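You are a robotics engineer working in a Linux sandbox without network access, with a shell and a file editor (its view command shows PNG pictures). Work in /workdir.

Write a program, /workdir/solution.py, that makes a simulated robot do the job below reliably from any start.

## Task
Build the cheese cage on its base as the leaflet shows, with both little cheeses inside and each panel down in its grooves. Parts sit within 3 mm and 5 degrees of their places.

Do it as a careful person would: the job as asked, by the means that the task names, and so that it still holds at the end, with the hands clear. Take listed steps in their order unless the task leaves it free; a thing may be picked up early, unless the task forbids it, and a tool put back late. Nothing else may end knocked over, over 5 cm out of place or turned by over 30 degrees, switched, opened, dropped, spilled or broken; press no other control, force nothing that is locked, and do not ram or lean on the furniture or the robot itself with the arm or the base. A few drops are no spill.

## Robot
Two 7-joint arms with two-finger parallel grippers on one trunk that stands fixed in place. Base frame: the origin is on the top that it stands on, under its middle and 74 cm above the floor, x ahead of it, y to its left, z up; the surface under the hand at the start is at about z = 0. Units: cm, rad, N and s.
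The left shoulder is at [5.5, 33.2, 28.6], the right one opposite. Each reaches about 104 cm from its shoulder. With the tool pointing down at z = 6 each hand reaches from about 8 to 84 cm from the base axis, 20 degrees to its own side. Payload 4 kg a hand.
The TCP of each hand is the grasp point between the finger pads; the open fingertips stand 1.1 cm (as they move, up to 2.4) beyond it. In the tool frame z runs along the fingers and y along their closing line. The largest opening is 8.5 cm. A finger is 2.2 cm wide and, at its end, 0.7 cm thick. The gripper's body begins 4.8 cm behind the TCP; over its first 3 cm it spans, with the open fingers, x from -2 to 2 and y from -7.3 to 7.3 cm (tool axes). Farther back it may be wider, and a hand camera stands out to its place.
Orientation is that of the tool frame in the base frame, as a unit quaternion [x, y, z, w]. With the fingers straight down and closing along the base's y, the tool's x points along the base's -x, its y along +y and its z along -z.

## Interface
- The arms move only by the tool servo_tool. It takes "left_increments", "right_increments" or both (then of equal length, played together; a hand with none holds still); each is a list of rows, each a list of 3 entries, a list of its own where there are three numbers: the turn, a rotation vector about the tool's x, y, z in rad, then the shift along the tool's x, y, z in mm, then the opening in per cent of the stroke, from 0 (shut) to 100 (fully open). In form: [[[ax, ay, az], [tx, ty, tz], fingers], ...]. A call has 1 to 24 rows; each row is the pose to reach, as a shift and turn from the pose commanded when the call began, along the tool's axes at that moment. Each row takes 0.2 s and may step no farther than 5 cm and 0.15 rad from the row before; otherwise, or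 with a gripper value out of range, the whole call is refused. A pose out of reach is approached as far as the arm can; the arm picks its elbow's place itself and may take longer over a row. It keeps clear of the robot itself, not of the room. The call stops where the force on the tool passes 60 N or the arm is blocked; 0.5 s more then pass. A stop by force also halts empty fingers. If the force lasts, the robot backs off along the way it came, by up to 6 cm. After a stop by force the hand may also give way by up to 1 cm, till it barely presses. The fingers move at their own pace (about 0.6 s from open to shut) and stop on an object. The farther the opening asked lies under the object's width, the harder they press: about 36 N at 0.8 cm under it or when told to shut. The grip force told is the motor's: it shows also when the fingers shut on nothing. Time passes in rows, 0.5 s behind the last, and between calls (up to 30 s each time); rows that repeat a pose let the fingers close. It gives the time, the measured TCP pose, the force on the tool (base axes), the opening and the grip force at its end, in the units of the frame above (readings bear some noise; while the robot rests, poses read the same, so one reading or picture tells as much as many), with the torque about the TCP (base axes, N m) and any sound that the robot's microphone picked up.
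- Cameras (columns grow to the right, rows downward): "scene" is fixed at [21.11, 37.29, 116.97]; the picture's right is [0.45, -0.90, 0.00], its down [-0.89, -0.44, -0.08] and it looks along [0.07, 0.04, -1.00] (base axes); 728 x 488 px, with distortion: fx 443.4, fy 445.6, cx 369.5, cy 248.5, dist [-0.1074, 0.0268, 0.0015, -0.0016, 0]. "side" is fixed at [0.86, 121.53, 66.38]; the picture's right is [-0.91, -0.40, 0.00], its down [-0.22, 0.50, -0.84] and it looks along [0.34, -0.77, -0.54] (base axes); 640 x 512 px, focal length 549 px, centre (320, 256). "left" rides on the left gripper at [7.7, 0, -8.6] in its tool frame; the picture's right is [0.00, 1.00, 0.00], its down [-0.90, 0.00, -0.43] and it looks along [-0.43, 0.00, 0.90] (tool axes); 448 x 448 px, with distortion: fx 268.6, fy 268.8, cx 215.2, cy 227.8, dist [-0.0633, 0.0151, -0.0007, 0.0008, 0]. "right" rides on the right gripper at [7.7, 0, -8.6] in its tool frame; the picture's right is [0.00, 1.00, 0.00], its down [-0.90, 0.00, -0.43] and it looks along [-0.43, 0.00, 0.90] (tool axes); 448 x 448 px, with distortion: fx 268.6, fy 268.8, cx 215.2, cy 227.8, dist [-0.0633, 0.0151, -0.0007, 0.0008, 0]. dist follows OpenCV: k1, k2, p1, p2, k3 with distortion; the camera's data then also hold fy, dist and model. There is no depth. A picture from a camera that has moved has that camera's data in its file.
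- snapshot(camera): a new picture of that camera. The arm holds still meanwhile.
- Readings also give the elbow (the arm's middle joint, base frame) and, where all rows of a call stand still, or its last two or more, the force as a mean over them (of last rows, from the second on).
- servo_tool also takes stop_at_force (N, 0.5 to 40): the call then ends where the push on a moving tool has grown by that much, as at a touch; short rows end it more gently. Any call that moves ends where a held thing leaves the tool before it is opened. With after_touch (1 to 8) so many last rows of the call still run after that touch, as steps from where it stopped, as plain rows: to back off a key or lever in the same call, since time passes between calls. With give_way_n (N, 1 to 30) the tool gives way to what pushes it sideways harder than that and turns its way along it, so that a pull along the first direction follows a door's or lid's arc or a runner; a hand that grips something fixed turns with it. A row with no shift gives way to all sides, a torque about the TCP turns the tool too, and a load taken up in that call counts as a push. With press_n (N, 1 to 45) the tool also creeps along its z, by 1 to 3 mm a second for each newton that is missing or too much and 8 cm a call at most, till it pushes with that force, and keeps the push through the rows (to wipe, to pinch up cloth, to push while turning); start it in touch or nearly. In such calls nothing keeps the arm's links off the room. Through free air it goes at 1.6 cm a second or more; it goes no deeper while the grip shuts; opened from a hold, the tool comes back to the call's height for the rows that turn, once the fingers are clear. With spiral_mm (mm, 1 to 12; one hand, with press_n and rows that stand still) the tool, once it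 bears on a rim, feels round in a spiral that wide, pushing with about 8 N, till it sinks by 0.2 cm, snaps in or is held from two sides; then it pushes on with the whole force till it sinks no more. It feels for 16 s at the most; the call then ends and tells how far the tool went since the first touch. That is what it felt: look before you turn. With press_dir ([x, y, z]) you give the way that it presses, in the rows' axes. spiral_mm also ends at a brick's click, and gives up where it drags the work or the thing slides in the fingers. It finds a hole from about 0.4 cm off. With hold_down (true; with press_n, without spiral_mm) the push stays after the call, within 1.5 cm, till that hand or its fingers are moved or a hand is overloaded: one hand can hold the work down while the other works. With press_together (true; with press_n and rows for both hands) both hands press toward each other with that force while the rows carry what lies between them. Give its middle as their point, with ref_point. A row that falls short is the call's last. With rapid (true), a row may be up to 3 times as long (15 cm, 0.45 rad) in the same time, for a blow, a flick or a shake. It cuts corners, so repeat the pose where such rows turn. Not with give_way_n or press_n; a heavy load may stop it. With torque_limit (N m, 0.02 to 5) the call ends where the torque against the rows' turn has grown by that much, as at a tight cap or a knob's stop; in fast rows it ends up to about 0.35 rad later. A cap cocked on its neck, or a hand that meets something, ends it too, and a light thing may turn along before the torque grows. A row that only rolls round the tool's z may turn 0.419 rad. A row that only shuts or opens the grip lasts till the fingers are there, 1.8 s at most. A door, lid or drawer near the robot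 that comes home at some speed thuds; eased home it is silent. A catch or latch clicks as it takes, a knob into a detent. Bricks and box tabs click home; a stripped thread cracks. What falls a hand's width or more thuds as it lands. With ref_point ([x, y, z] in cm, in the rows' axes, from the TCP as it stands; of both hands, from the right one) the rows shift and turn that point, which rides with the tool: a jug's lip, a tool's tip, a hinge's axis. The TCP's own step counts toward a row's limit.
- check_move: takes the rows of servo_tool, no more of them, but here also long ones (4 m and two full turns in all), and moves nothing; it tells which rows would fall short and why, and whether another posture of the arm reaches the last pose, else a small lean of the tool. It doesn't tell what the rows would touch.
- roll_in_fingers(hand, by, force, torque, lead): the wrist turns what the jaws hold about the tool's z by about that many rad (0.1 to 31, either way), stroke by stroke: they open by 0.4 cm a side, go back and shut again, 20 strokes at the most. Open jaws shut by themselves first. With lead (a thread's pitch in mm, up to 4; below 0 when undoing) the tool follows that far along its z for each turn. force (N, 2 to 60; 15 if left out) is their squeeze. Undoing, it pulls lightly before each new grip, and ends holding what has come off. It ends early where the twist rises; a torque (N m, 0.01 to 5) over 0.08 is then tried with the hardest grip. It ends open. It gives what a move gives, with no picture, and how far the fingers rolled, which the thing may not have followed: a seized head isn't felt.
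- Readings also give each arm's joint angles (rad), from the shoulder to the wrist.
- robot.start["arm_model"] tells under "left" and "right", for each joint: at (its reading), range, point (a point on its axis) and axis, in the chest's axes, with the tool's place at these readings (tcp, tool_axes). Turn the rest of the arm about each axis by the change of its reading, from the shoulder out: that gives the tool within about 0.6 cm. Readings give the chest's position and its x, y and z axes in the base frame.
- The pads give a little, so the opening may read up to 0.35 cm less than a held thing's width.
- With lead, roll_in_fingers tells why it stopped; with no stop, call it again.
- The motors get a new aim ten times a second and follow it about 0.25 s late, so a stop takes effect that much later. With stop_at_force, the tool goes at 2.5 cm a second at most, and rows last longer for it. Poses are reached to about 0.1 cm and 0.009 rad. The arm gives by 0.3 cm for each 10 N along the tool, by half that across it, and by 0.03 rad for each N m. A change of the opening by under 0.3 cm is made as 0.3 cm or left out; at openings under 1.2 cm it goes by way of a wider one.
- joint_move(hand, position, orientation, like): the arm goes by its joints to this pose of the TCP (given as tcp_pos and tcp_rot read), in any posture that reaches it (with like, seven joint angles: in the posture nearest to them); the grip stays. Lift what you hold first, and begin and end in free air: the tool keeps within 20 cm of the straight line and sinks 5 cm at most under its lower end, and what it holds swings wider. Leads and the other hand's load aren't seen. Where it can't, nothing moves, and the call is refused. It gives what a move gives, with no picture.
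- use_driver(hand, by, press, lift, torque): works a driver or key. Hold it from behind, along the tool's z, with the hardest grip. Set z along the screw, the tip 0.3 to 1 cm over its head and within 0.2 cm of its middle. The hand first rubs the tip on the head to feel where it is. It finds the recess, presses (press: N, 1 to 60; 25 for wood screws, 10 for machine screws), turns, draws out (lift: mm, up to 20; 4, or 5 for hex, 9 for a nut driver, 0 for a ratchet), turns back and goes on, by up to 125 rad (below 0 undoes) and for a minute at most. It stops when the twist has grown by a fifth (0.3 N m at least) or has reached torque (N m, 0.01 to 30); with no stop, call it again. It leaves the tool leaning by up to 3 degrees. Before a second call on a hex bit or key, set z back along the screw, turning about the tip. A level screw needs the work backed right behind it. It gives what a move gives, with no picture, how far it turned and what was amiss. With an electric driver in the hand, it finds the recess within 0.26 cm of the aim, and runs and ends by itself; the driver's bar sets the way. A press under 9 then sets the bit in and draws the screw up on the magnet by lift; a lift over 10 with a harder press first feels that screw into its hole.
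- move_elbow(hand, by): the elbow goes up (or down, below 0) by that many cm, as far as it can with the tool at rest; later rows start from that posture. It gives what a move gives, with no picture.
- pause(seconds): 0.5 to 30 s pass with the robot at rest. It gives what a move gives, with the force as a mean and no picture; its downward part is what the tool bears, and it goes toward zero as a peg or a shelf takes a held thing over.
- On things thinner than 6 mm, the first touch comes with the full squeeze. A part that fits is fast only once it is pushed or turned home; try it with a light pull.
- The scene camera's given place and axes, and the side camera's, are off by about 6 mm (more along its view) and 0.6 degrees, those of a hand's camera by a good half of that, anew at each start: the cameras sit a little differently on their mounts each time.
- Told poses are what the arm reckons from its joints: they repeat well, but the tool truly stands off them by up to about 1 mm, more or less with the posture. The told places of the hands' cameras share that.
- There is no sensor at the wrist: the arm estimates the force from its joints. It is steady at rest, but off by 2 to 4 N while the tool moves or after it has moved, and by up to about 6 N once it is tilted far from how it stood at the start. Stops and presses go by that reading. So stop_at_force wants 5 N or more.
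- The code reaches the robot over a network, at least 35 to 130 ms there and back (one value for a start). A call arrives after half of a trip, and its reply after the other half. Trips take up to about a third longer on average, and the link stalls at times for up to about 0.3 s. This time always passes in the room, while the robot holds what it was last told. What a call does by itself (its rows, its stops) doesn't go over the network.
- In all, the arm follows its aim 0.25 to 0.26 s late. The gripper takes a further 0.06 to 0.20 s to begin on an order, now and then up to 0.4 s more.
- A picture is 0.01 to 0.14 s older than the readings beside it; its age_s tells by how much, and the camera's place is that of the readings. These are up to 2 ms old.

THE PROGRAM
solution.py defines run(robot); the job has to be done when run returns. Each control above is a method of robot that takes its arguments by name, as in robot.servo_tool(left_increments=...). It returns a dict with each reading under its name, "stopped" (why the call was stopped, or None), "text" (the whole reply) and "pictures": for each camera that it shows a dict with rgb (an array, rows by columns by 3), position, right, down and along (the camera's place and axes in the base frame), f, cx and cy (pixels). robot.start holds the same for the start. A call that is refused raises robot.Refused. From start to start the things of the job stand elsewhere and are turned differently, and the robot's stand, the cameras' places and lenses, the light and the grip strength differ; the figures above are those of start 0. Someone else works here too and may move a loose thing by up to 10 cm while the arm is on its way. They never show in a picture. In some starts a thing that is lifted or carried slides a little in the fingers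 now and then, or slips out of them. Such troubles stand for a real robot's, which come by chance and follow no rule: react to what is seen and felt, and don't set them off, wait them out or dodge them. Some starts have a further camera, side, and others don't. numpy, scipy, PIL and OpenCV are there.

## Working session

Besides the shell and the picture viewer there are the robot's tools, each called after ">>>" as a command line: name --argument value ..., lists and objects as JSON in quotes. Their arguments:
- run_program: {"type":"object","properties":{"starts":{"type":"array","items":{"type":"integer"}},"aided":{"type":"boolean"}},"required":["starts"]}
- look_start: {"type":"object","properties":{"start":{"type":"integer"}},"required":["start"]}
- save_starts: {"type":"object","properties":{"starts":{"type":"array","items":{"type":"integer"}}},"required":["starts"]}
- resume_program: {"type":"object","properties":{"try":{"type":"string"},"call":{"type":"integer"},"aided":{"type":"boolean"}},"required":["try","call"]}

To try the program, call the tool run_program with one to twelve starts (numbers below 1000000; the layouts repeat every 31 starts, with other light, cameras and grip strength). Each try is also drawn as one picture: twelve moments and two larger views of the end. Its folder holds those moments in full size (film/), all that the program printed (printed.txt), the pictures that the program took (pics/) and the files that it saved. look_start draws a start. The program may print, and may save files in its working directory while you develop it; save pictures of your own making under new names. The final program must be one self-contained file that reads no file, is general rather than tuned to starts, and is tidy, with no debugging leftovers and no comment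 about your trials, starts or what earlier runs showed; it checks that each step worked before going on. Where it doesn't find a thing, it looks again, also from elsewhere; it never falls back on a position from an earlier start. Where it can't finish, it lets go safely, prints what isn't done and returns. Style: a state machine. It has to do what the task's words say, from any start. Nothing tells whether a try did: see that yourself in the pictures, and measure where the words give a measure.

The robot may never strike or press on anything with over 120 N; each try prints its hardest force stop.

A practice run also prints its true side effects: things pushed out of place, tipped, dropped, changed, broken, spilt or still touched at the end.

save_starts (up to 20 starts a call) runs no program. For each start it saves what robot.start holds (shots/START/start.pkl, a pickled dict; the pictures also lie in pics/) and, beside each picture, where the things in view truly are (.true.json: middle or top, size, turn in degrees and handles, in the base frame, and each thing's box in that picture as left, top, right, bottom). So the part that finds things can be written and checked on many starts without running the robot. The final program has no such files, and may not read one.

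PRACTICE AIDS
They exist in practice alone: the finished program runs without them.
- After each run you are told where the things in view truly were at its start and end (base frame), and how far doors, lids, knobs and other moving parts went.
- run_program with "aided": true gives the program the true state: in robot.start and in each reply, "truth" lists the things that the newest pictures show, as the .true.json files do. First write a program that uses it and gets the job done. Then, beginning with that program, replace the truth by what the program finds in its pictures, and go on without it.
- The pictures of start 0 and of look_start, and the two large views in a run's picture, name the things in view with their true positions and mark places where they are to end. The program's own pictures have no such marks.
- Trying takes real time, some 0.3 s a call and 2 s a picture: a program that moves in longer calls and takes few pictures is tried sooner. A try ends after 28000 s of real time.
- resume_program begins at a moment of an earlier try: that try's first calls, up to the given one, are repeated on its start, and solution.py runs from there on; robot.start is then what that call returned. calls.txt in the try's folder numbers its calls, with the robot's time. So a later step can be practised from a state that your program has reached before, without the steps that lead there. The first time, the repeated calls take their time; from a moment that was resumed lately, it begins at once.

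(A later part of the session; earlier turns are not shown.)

View /workdir/w/a.png

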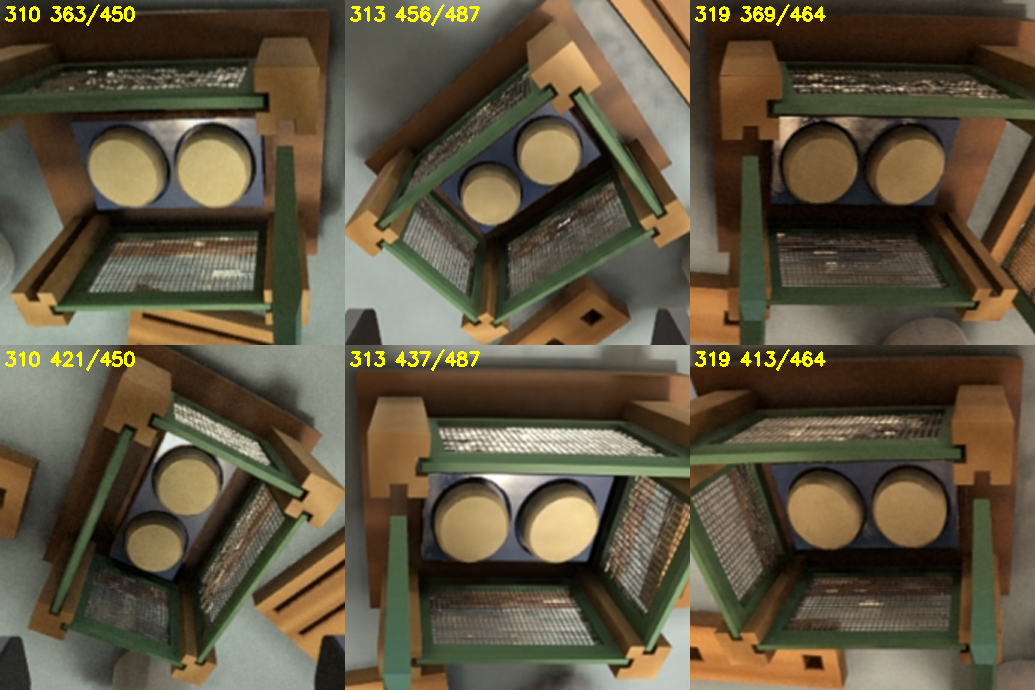

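>>> run_program --starts '[320,321,322,323,324,325,326,327,328,329]'

```text
start 320: the program ran to its end; ended at 771 s after 426 calls; force stops 0; side effects: none; picture: runs/051_start320/film.png
truly, at the start (base frame, cm): cheese cage base middle [44.0, -5.1, 1.6], turned -5.0 degrees; grooved post middle [11.1, -16.9, 6.6], turned -1.0 degrees; grooved post middle [17.1, -17.0, 6.6], turned -1.0 degrees; grooved post middle [23.1, -17.1, 6.6], turned -1.0 degrees; grooved post middle [29.1, -17.1, 6.6], turned -1.0 degrees; draining block middle [17.0, -5.0, 0.9], turned 10.0 degrees; little cheese middle [91.4, -18.9, 1.6], turned -8.0 degrees; little cheese middle [61.8, -29.9, 1.1], turned 16.0 degrees; long gauze panel middle [72.6, 2.1, 5.6], turned 97.0 degrees; long gauze panel middle [68.2, 1.6, 5.6], turned 97.0 degrees; short gauze panel middle [63.8, 1.0, 5.6], turned 97.0 degrees; short gauze panel middle [59.4, 0.5, 5.6], turned 97.0 degrees; cage roof middle [17.2, 14.3, 2.7], turned 7.0 degrees; leaflet middle [58.3, 28.8, 13.3], turned 11.0 degrees; panel holder middle [66.0, 1.3, 1.1], turned 97.0 degrees; post holder middle [20.1, -17.0, 1.2], turned -1.0 degrees
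truly, at the end (base frame, cm): cheese cage base middle [44.0, -5.1, 1.6], turned -5.0 degrees; grooved post middle [52.0, -0.4, 6.8], turned 175.0 degrees; grooved post middle [51.0, -11.2, 6.8], turned 85.0 degrees; grooved post middle [37.1, 1.0, 6.8], turned -95.0 degrees; grooved post middle [36.1, -9.9, 6.8], turned -5.0 degrees; draining block middle [44.1, -5.1, 3.5], turned -6.0 degrees; little cheese middle [41.2, -4.9, 4.9], turned -103.0 degrees; little cheese middle [46.9, -5.4, 4.9], turned 71.0 degrees; long gauze panel middle [43.5, -10.5, 7.6], turned 175.0 degrees; long gauze panel middle [44.5, 0.3, 7.6], turned -5.0 degrees; short gauze panel middle [36.7, -4.5, 7.6], turned 85.0 degrees; short gauze panel middle [51.4, -5.8, 7.6], turned 85.0 degrees; cage roof middle [44.0, -5.1, 14.2], turned -6.0 degrees; leaflet middle [15.0, 58.1, 13.3], turned 180.0 degrees
The cheese cage is built.

start 321: the program ran to its end; ended at 809 s after 438 calls; force stops 0; side effects: none; picture: runs/051_start321/film.png
truly, at the start (base frame, cm): cheese cage base middle [43.8, -19.6, 1.6], turned 66.0 degrees; grooved post middle [10.2, -11.9, 6.6], turned 3.0 degrees; grooved post middle [16.2, -11.7, 6.6], turned 3.0 degrees; grooved post middle [22.2, -11.4, 6.6], turned 3.0 degrees; grooved post middle [28.2, -11.1, 6.6], turned 3.0 degrees; draining block middle [40.4, 1.0, 0.9], turned -35.0 degrees; little cheese middle [89.1, -0.9, 1.1], turned -12.0 degrees; little cheese middle [66.1, -14.5, 1.1], turned -9.0 degrees; long gauze panel middle [67.7, 5.0, 5.6], turned 98.0 degrees; long gauze panel middle [63.3, 4.4, 5.6], turned 98.0 degrees; short gauze panel middle [58.9, 3.9, 5.6], turned 98.0 degrees; short gauze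 panel middle [54.6, 3.3, 5.6], turned 98.0 degrees; cage roof middle [15.9, 15.3, 2.7], turned -77.0 degrees; leaflet middle [49.8, 25.3, 13.3], turned 0.0 degrees; panel holder middle [61.1, 4.2, 1.1], turned 98.0 degrees; post holder middle [19.2, -11.5, 1.2], turned 3.0 degrees
truly, at the end (base frame, cm): cheese cage base middle [43.8, -19.6, 1.6], turned 66.0 degrees; grooved post middle [51.8, -15.0, 6.8], turned 155.0 degrees; grooved post middle [41.9, -10.6, 6.8], turned -114.0 degrees; grooved post middle [45.8, -28.7, 6.8], turned 66.0 degrees; grooved post middle [35.8, -24.2, 6.8], turned -24.0 degrees; draining block middle [43.8, -19.6, 3.5], turned -114.0 degrees; little cheese middle [45.0, -16.9, 4.9], turned -106.0 degrees; little cheese middle [42.6, -22.2, 4.9], turned 42.0 degrees; long gauze panel middle [38.9, -17.4, 7.6], turned 66.0 degrees; long gauze panel middle [48.7, -21.8, 7.6], turned 66.0 degrees; short gauze panel middle [40.8, -26.4, 7.6], turned 156.0 degrees; short gauze panel middle [46.8, -12.8, 7.6], turned 156.0 degrees; cage roof middle [43.7, -19.6, 14.2], turned -114.0 degrees; leaflet middle [15.0, 58.1, 13.3], turned 180.0 degrees
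The cheese cage is built.

start 322: the program ran to its end; ended at 729 s after 444 calls; force stops 0; side effects: none; picture: runs/051_start322/film.png
truly, at the start (base frame, cm): cheese cage base middle [29.0, 55.0, 1.6], turned 5.0 degrees; grooved post middle [0.5, 71.5, 6.6], turned -73.0 degrees; grooved post middle [2.3, 65.8, 6.6], turned -73.0 degrees; grooved post middle [4.1, 60.0, 6.6], turned -73.0 degrees; grooved post middle [5.8, 54.3, 6.6], turned -73.0 degrees; draining block middle [25.7, 84.5, 0.9], turned 164.0 degrees; little cheese middle [15.1, 4.9, 1.1], turned 101.0 degrees; little cheese middle [28.4, 9.3, 1.9], turned 95.0 degrees; long gauze panel middle [21.8, 26.2, 5.6], turned -24.0 degrees; long gauze panel middle [23.6, 30.2, 5.6], turned -24.0 degrees; short gauze panel middle [25.4, 34.2, 5.6], turned -24.0 degrees; short gauze panel middle [27.1, 38.2, 5.6], turned -24.0 degrees; cage roof middle [45.9, 78.6, 2.7], turned -9.0 degrees; leaflet middle [56.1, 44.1, 13.3], turned -87.0 degrees; leaflet middle [54.9, -14.0, 13.3], turned -90.0 degrees; oak stave middle [21.3, -9.3, 5.2], turned -90.0 degrees
truly, at the end (base frame, cm): cheese cage base middle [29.0, 55.0, 1.6], turned 5.0 degrees; grooved post middle [36.1, 61.1, 6.8], turned -175.0 degrees; grooved post middle [22.0, 48.9, 6.8], turned 5.0 degrees; grooved post middle [21.2, 59.8, 6.8], turned -85.0 degrees; grooved post middle [36.9, 50.2, 6.8], turned 95.0 degrees; draining block middle [29.1, 55.0, 3.5], turned -176.0 degrees; little cheese middle [31.9, 55.3, 4.9], turned 85.0 degrees; long gauze panel middle [28.7, 60.5, 7.6], turned 4.0 degrees; long gauze panel middle [29.5, 49.6, 7.6], turned 5.0 degrees; short gauze panel middle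 [36.5, 55.6, 7.6], turned 95.0 degrees; short gauze panel middle [21.6, 54.3, 7.6], turned 95.0 degrees; cage roof middle [29.1, 55.0, 14.2], turned 5.0 degrees; post holder middle [3.2, 62.9, 1.2], turned -73.0 degrees
The cheese cage is built.

start 323: the program ran to its end; ended at 865 s after 491 calls; force stops 0; side effects: none; picture: runs/051_start323/film.png
truly, at the start (base frame, cm): cheese cage base middle [36.2, 41.3, 1.6], turned -97.0 degrees; grooved post middle [14.6, 75.9, 6.6], turned -71.0 degrees; grooved post middle [16.5, 70.2, 6.6], turned -71.0 degrees; grooved post middle [18.5, 64.5, 6.6], turned -71.0 degrees; grooved post middle [20.5, 58.8, 6.6], turned -71.0 degrees; draining block middle [17.2, 42.7, 0.9], turned -47.0 degrees; little cheese middle [39.8, 3.6, 1.1], turned -76.0 degrees; little cheese middle [39.9, 21.3, 1.1], turned 21.0 degrees; long gauze panel middle [25.1, 12.5, 5.6], turned 5.0 degrees; long gauze panel middle [24.7, 16.9, 5.6], turned 5.0 degrees; short gauze panel middle [24.3, 21.3, 5.6], turned 5.0 degrees; short gauze panel middle [23.9, 25.7, 5.6], turned 5.0 degrees; cage roof middle [48.4, 72.4, 2.7], turned -35.0 degrees; post holder middle [17.5, 67.4, 1.2], turned -71.0 degrees; small beech board middle [24.0, 1.0, 0.4], turned -90.0 degrees; oak stave middle [31.3, -19.3, 5.2], turned -90.0 degrees
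truly, at the end (base frame, cm): cheese cage base middle [36.2, 41.3, 1.6], turned -97.0 degrees; grooved post middle [42.6, 48.0, 6.8], turned 172.0 degrees; grooved post middle [40.6, 33.2, 6.8], turned 83.0 degrees; grooved post middle [29.8, 34.6, 6.8], turned -7.0 degrees; grooved post middle [31.7, 49.4, 6.8], turned -97.0 degrees; draining block middle [36.2, 41.3, 3.5], turned -97.0 degrees; little cheese middle [36.6, 44.2, 4.9], turned -113.0 degrees; little cheese middle [35.8, 38.6, 4.9], turned 44.0 degrees; long gauze panel middle [41.5, 40.5, 7.6], turned 82.0 degrees; long gauze panel middle [30.8, 42.0, 7.6], turned 83.0 degrees; short gauze panel middle [37.2, 48.7, 7.6], turned -8.0 degrees; short gauze panel middle [35.2, 33.9, 7.6], turned -7.0 degrees; cage roof middle [36.2, 41.3, 14.2], turned -97.0 degrees
approach: the cheese is not where it was
The cheese cage is built.

start 324: the program ran to its end; ended at 794 s after 439 calls; force stops 0; side effects: none; picture: runs/051_start324/film.png
truly, at the start (base frame, cm): cheese cage base middle [45.3, 2.0, 1.6], turned -100.0 degrees; grooved post middle [9.0, -16.8, 6.6], turned 1.0 degrees; grooved post middle [15.0, -16.7, 6.6], turned 1.0 degrees; grooved post middle [21.0, -16.7, 6.6], turned 1.0 degrees; grooved post middle [27.0, -16.6, 6.6], turned 1.0 degrees; draining block middle [20.9, -5.3, 0.9], turned -20.0 degrees; little cheese middle [82.4, -23.9, 1.1], turned -97.0 degrees; little cheese middle [66.0, 10.6, 1.1], turned 95.0 degrees; long gauze panel middle [71.8, -5.7, 5.6], turned 89.0 degrees; long gauze panel middle [67.4, -5.6, 5.6], turned 89.0 degrees; short gauze panel middle [63.0, -5.5, 5.6], turned 89.0 degrees; short gauze panel middle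 [58.6, -5.4, 5.6], turned 89.0 degrees; cage roof middle [19.3, 13.2, 2.7], turned 20.0 degrees; leaflet middle [53.9, 27.0, 13.3], turned 0.0 degrees; panel holder middle [65.2, -5.5, 1.1], turned 89.0 degrees
truly, at the end (base frame, cm): cheese cage base middle [45.3, 2.0, 1.6], turned -100.0 degrees; grooved post middle [52.0, 8.4, 6.8], turned 171.0 degrees; grooved post middle [49.4, -6.3, 6.8], turned 80.0 degrees; grooved post middle [41.2, 10.3, 6.8], turned -100.0 degrees; grooved post middle [38.6, -4.4, 6.8], turned -10.0 degrees; draining block middle [45.2, 2.0, 3.5], turned 80.0 degrees; little cheese middle [45.8, 4.9, 4.9], turned -32.0 degrees; little cheese middle [44.8, -0.8, 4.9], turned 84.0 degrees; long gauze panel middle [39.9, 3.0, 7.6], turned 80.0 degrees; long gauze panel middle [50.7, 1.0, 7.6], turned 80.0 degrees; short gauze panel middle [44.1, -5.4, 7.6], turned 170.0 degrees; short gauze panel middle [46.5, 9.4, 7.6], turned 170.0 degrees; cage roof middle [45.3, 1.9, 14.2], turned -100.0 degrees; leaflet middle [15.0, 58.1, 13.3], turned 180.0 degrees
The cheese cage is built.

start 325: the program ran to its end; ended at 777 s after 418 calls; force stops 0; side effects: none; picture: runs/051_start325/film.png
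truly, at the start (base frame, cm): cheese cage base middle [37.8, 32.2, 1.6], turned -12.0 degrees; grooved post middle [22.4, 67.3, 6.6], turned -97.0 degrees; grooved post middle [21.7, 61.3, 6.6], turned -97.0 degrees; grooved post middle [21.0, 55.3, 6.6], turned -97.0 degrees; grooved post middle [20.3, 49.4, 6.6], turned -97.0 degrees; draining block middle [32.3, 64.7, 0.9], turned -74.0 degrees; little cheese middle [12.1, 8.8, 1.1], turned 86.0 degrees; little cheese middle [41.5, -21.2, 1.1], turned 25.0 degrees; long gauze panel middle [29.3, 3.1, 5.6], turned -12.0 degrees; long gauze panel middle [30.2, 7.4, 5.6], turned -12.0 degrees; short gauze panel middle [31.1, 11.7, 5.6], turned -12.0 degrees; short gauze panel middle [32.0, 16.0, 5.6], turned -12.0 degrees; cage roof middle [55.5, 57.2, 2.7], turned 158.0 degrees; panel holder middle [30.7, 9.6, 1.1], turned -12.0 degrees; post holder middle [21.4, 58.3, 1.2], turned -97.0 degrees; small beech board middle [24.0, -9.0, 0.4], turned -90.0 degrees
truly, at the end (base frame, cm): cheese cage base middle [37.8, 32.2, 1.6], turned -12.0 degrees; grooved post middle [29.3, 28.4, 6.8], turned -12.0 degrees; grooved post middle [46.2, 36.0, 6.8], turned 168.0 degrees; grooved post middle [44.0, 25.3, 6.8], turned 78.0 degrees; grooved post middle [31.6, 39.2, 6.8], turned -102.0 degrees; draining block middle [37.8, 32.1, 3.5], turned -12.0 degrees; little cheese middle [34.9, 32.7, 4.9], turned 119.0 degrees; little cheese middle [40.5, 31.6, 4.9], turned 29.0 degrees; long gauze panel middle [36.7, 26.8, 7.6], turned -12.0 degrees; long gauze panel middle [38.9, 37.5, 7.6], turned -12.0 degrees; short gauze panel middle [45.1, 30.6, 7.6], turned -102.0 degrees; short gauze panel middle [30.5, 33.8,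 7.6], turned 78.0 degrees; cage roof middle [37.8, 32.2, 14.2], turned 168.0 degrees
The cheese cage is built.

start 326: the program ran to its end; ended at 863 s after 483 calls; force stops 0; side effects: none; picture: runs/051_start326/film.png
truly, at the start (base frame, cm): cheese cage base middle [41.6, 46.2, 1.6], turned 94.0 degrees; grooved post middle [15.1, 70.6, 6.6], turned -78.0 degrees; grooved post middle [16.4, 64.7, 6.6], turned -78.0 degrees; grooved post middle [17.6, 58.8, 6.6], turned -78.0 degrees; grooved post middle [18.8, 53.0, 6.6], turned -78.0 degrees; draining block middle [31.0, 76.3, 0.9], turned 135.0 degrees; little cheese middle [17.8, 35.4, 1.1], turned 107.0 degrees; little cheese middle [16.6, 17.5, 1.1], turned -130.0 degrees; long gauze panel middle [38.2, 14.4, 5.6], turned 8.0 degrees; long gauze panel middle [37.5, 18.7, 5.6], turned 8.0 degrees; short gauze panel middle [36.9, 23.1, 5.6], turned 8.0 degrees; short gauze panel middle [36.3, 27.4, 5.6], turned 8.0 degrees; cage roof middle [51.6, 75.9, 2.7], turned 97.0 degrees; small beech board middle [24.0, 1.0, 0.4], turned -90.0 degrees; leaflet middle [64.3, 36.8, 13.3], turned -89.0 degrees; panel holder middle [37.2, 20.9, 1.1], turned 8.0 degrees
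truly, at the end (base frame, cm): cheese cage base middle [41.6, 46.2, 1.6], turned 94.0 degrees; grooved post middle [47.7, 39.1, 6.8], turned 94.0 degrees; grooved post middle [35.6, 53.2, 6.8], turned -86.0 degrees; grooved post middle [36.7, 38.3, 6.8], turned 4.0 degrees; grooved post middle [46.5, 54.0, 6.8], turned -176.0 degrees; draining block middle [41.7, 46.2, 3.5], turned 94.0 degrees; little cheese middle [41.4, 49.1, 4.9], turned -173.0 degrees; little cheese middle [41.8, 43.3, 4.9], turned -155.0 degrees; long gauze panel middle [36.2, 45.8, 7.6], turned 94.0 degrees; long gauze panel middle [47.0, 46.5, 7.6], turned 95.0 degrees; short gauze panel middle [41.0, 53.6, 7.6], turned -176.0 degrees; short gauze panel middle [42.3, 38.8, 7.6], turned 4.0 degrees; cage roof middle [41.7, 46.2, 14.2], turned 94.0 degrees
grasp: the draining block is not where it was
The cheese cage is built.

start 327: the program ran to its end; ended at 779 s after 419 calls; force stops 0; side effects: none; picture: runs/051_start327/film.png
truly, at the start (base frame, cm): cheese cage base middle [45.1, 1.0, 1.6], turned 4.0 degrees; grooved post middle [17.3, -23.0, 6.6], turned -8.0 degrees; grooved post middle [23.2, -23.8, 6.6], turned -8.0 degrees; grooved post middle [29.2, -24.7, 6.6], turned -8.0 degrees; grooved post middle [35.1, -25.6, 6.6], turned -8.0 degrees; draining block middle [18.8, -5.8, 0.9], turned 22.0 degrees; little cheese middle [82.1, 2.3, 1.1], turned 22.0 degrees; little cheese middle [96.3, -3.5, 1.1], turned -109.0 degrees; long gauze panel middle [73.2, -6.0, 5.6], turned 88.0 degrees; long gauze panel middle [68.8, -5.9, 5.6], turned 88.0 degrees; short gauze panel middle [64.4, -5.7, 5.6], turned 88.0 degrees; short gauze panel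 middle [60.0, -5.5, 5.6], turned 88.0 degrees; cage roof middle [19.7, 14.3, 2.7], turned -20.0 degrees; leaflet middle [58.9, 25.8, 13.3], turned 0.0 degrees; post holder middle [26.2, -24.3, 1.2], turned -8.0 degrees; panel holder middle [66.6, -5.8, 1.1], turned 88.0 degrees
truly, at the end (base frame, cm): cheese cage base middle [45.1, 1.0, 1.6], turned 4.0 degrees; grooved post middle [52.3, 7.1, 6.8], turned -176.0 degrees; grooved post middle [38.1, -5.0, 6.8], turned 4.0 degrees; grooved post middle [53.0, -3.9, 6.8], turned 94.0 degrees; grooved post middle [37.3, 5.9, 6.8], turned -86.0 degrees; draining block middle [45.2, 1.0, 3.5], turned 4.0 degrees; little cheese middle [42.3, 0.8, 4.9], turned -65.0 degrees; little cheese middle [48.2, 1.2, 4.9], turned 0.0 degrees; long gauze panel middle [44.8, 6.5, 7.6], turned 4.0 degrees; long gauze panel middle [45.5, -4.5, 7.6], turned -176.0 degrees; short gauze panel middle [52.7, 1.6, 7.6], turned 94.0 degrees; short gauze panel middle [37.8, 0.5, 7.6], turned 94.0 degrees; cage roof middle [45.3, 1.1, 14.2], turned 4.0 degrees; leaflet middle [15.0, 58.1, 13.3], turned 180.0 degrees
The cheese cage is built.

start 328: the program ran to its end; ended at 712 s after 397 calls; force stops 0; side effects: none; picture: runs/051_start328/film.png
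truly, at the start (base frame, cm): cheese cage base middle [25.7, 32.6, 1.6], turned 168.0 degrees; grooved post middle [19.6, 66.6, 6.6], turned -104.0 degrees; grooved post middle [18.1, 60.8, 6.6], turned -104.0 degrees; grooved post middle [16.6, 55.0, 6.6], turned -104.0 degrees; grooved post middle [15.1, 49.2, 6.6], turned -104.0 degrees; draining block middle [34.2, 54.3, 0.9], turned 85.0 degrees; little cheese middle [37.3, 7.7, 1.1], turned -72.0 degrees; little cheese middle [37.4, -15.7, 1.1], turned 156.0 degrees; long gauze panel middle [22.3, 2.3, 5.6], turned 0.0 degrees; long gauze panel middle [22.3, 6.7, 5.6], turned 0.0 degrees; short gauze panel middle [22.4, 11.1, 5.6], turned 0.0 degrees; short gauze panel middle [22.4, 15.5, 5.6], turned 0.0 degrees; cage roof middle [55.2, 62.0, 2.7], turned -18.0 degrees; panel holder middle [22.3, 8.9, 1.1], turned 0.0 degrees; leaflet middle [59.6, 17.2, 13.3], turned -93.0 degrees; small beech board middle [24.0, -9.0, 0.4], turned -90.0 degrees
truly, at the end (base frame, cm): cheese cage base middle [25.7, 32.6, 1.6], turned 168.0 degrees; grooved post middle [31.9, 25.8, 6.8], turned 78.0 degrees; grooved post middle [34.1, 36.5, 6.8], turned 168.0 degrees; grooved post middle [17.3, 28.8, 6.8], turned -12.0 degrees; grooved post middle [19.5, 39.5, 6.8], turned -102.0 degrees; draining block middle [25.8, 32.6, 3.5], turned -12.0 degrees; little cheese middle [22.9, 33.2, 4.9], turned 7.0 degrees; little cheese middle [28.4, 32.1, 4.9], turned 146.0 degrees; long gauze panel middle [26.9, 37.9, 7.6], turned 168.0 degrees; long gauze panel middle [24.6, 27.3, 7.6], turned -12.0 degrees; short gauze panel middle [33.1, 31.2, 7.6], turned 78.0 degrees; short gauze panel middle [18.4, 34.2, 7.6], turned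 78.0 degrees; cage roof middle [25.7, 32.7, 14.2], turned -12.0 degrees
The cheese cage is built.

start 329: the program ran to its end; ended at 893 s after 481 calls; force stops 0; side effects: none; picture: runs/051_start329/film.png
truly, at the start (base frame, cm): cheese cage base middle [26.5, 29.8, 1.6], turned -14.0 degrees; grooved post middle [22.8, 66.3, 6.6], turned -101.0 degrees; grooved post middle [21.7, 60.4, 6.6], turned -101.0 degrees; grooved post middle [20.6, 54.5, 6.6], turned -101.0 degrees; grooved post middle [19.5, 48.6, 6.6], turned -101.0 degrees; draining block middle [33.9, 63.5, 0.9], turned -99.0 degrees; little cheese middle [13.2, -9.3, 1.5], turned 12.0 degrees; little cheese middle [28.7, -15.1, 1.1], turned 67.0 degrees; long gauze panel middle [27.8, 1.9, 5.6], turned 0.0 degrees; long gauze panel middle [27.8, 6.3, 5.6], turned 0.0 degrees; short gauze panel middle [27.8, 10.7, 5.6], turned 0.0 degrees; short gauze panel middle [27.8, 15.1, 5.6], turned 0.0 degrees; cage roof middle [50.3, 58.5, 2.7], turned -112.0 degrees; panel holder middle [27.8, 8.5, 1.1], turned 0.0 degrees; leaflet middle [59.5, 16.8, 13.3], turned -70.0 degrees; post holder middle [21.1, 57.5, 1.2], turned -101.0 degrees
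truly, at the end (base frame, cm): cheese cage base middle [26.5, 29.8, 1.6], turned -14.0 degrees; grooved post middle [18.0, 26.3, 6.8], turned -14.0 degrees; grooved post middle [35.2, 33.4, 6.8], turned 166.0 degrees; grooved post middle [32.5, 22.8, 6.8], turned 76.0 degrees; grooved post middle [20.6, 37.0, 6.8], turned -103.0 degrees; draining block middle [26.7, 29.9, 3.5], turned 166.0 degrees; little cheese middle [29.3, 29.1, 4.9], turned 44.0 degrees; little cheese middle [23.8, 30.6, 4.9], turned -124.0 degrees; long gauze panel middle [25.3, 24.6, 7.6], turned -14.0 degrees; long gauze panel middle [27.9, 35.2, 7.6], turned -14.0 degrees; short gauze panel middle [19.4, 31.6, 7.6], turned 76.0 degrees; short gauze panel middle [33.9, 28.0, 7.6], turned 76.0 degrees; cage roof middle [26.6, 29.8, 14.2], turned 166.0 degrees
inspect: the cheese is not where it was
The cheese cage is built.
```

```bash
cd /workdir/w; cmp final_v7.py ../solution.py && echo same; wc -l ../solution.py; cat inside.py; ls ../runs/051; python3 inside.py 051 322,29,55
```

```text
same
2226 ../solution.py
"""the last picture that looks down into the cage before the roof goes on"""
from dev import *
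run=sys.argv[1]; ims=[]
for a in sys.argv[2:]:
    s,x,y=a.split(','); c=np.array([float(x),float(y),5.]); best=[]
    fs=sorted(glob.glob(f'../runs/{run}_start{s}/pics/*.json'))
    for f in fs[-22:-5]:
        if 'scene' in f or 'side' in f: continue
        j=json.load(open(f)); r=c-j['position']; z=r@j['along']
        u,v=j['cx']+j['f']*(r@j['right'])/z,j['cy']+j['f']*(r@j['down'])/z
        if z>0 and 100<u<350 and 90<v<300: best.append((-r[2]/np.linalg.norm(r),f,u,v))
    best.sort(reverse=True)
    for _,f,u,v in best[:2]:
        im=cv2.getRectSubPix(cv2.imread(f[:-4]+'png')[...,::-1].copy(),(230,230),(u,v)); im=cv2.resize(im,(345,345),interpolation=cv2.INTER_CUBIC); cv2.putText(im,s+' '+os.path.basename(f)[:3]+'/'+os.path.basename(fs[-1])[:3],(4,20),0,.6,(255,255,0),2); ims.append(im)
mont(ims[::2]+ims[1::2],len(sys.argv)-2,'a.png')ls: cannot access '../runs/051': No such file or directory
```

View /workdir/w/a.png

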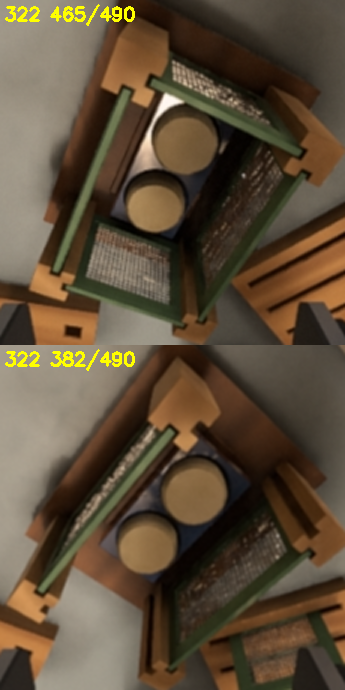

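```bash
cd /workdir; ls runs | tail -22; ls runs/051_start322; cat runs/051_start322/printed.txt
```

```text
048_start304
049_start304
050_start310
050_start311
050_start312
050_start313
050_start314
050_start315
050_start316
050_start317
050_start318
050_start319
051_start320
051_start321
051_start322
051_start323
051_start324
051_start325
051_start326
051_start327
051_start328
051_start329
calls.txt
film
film.png
pics
printed.txt
solution.py
The cheese cage is built.
```

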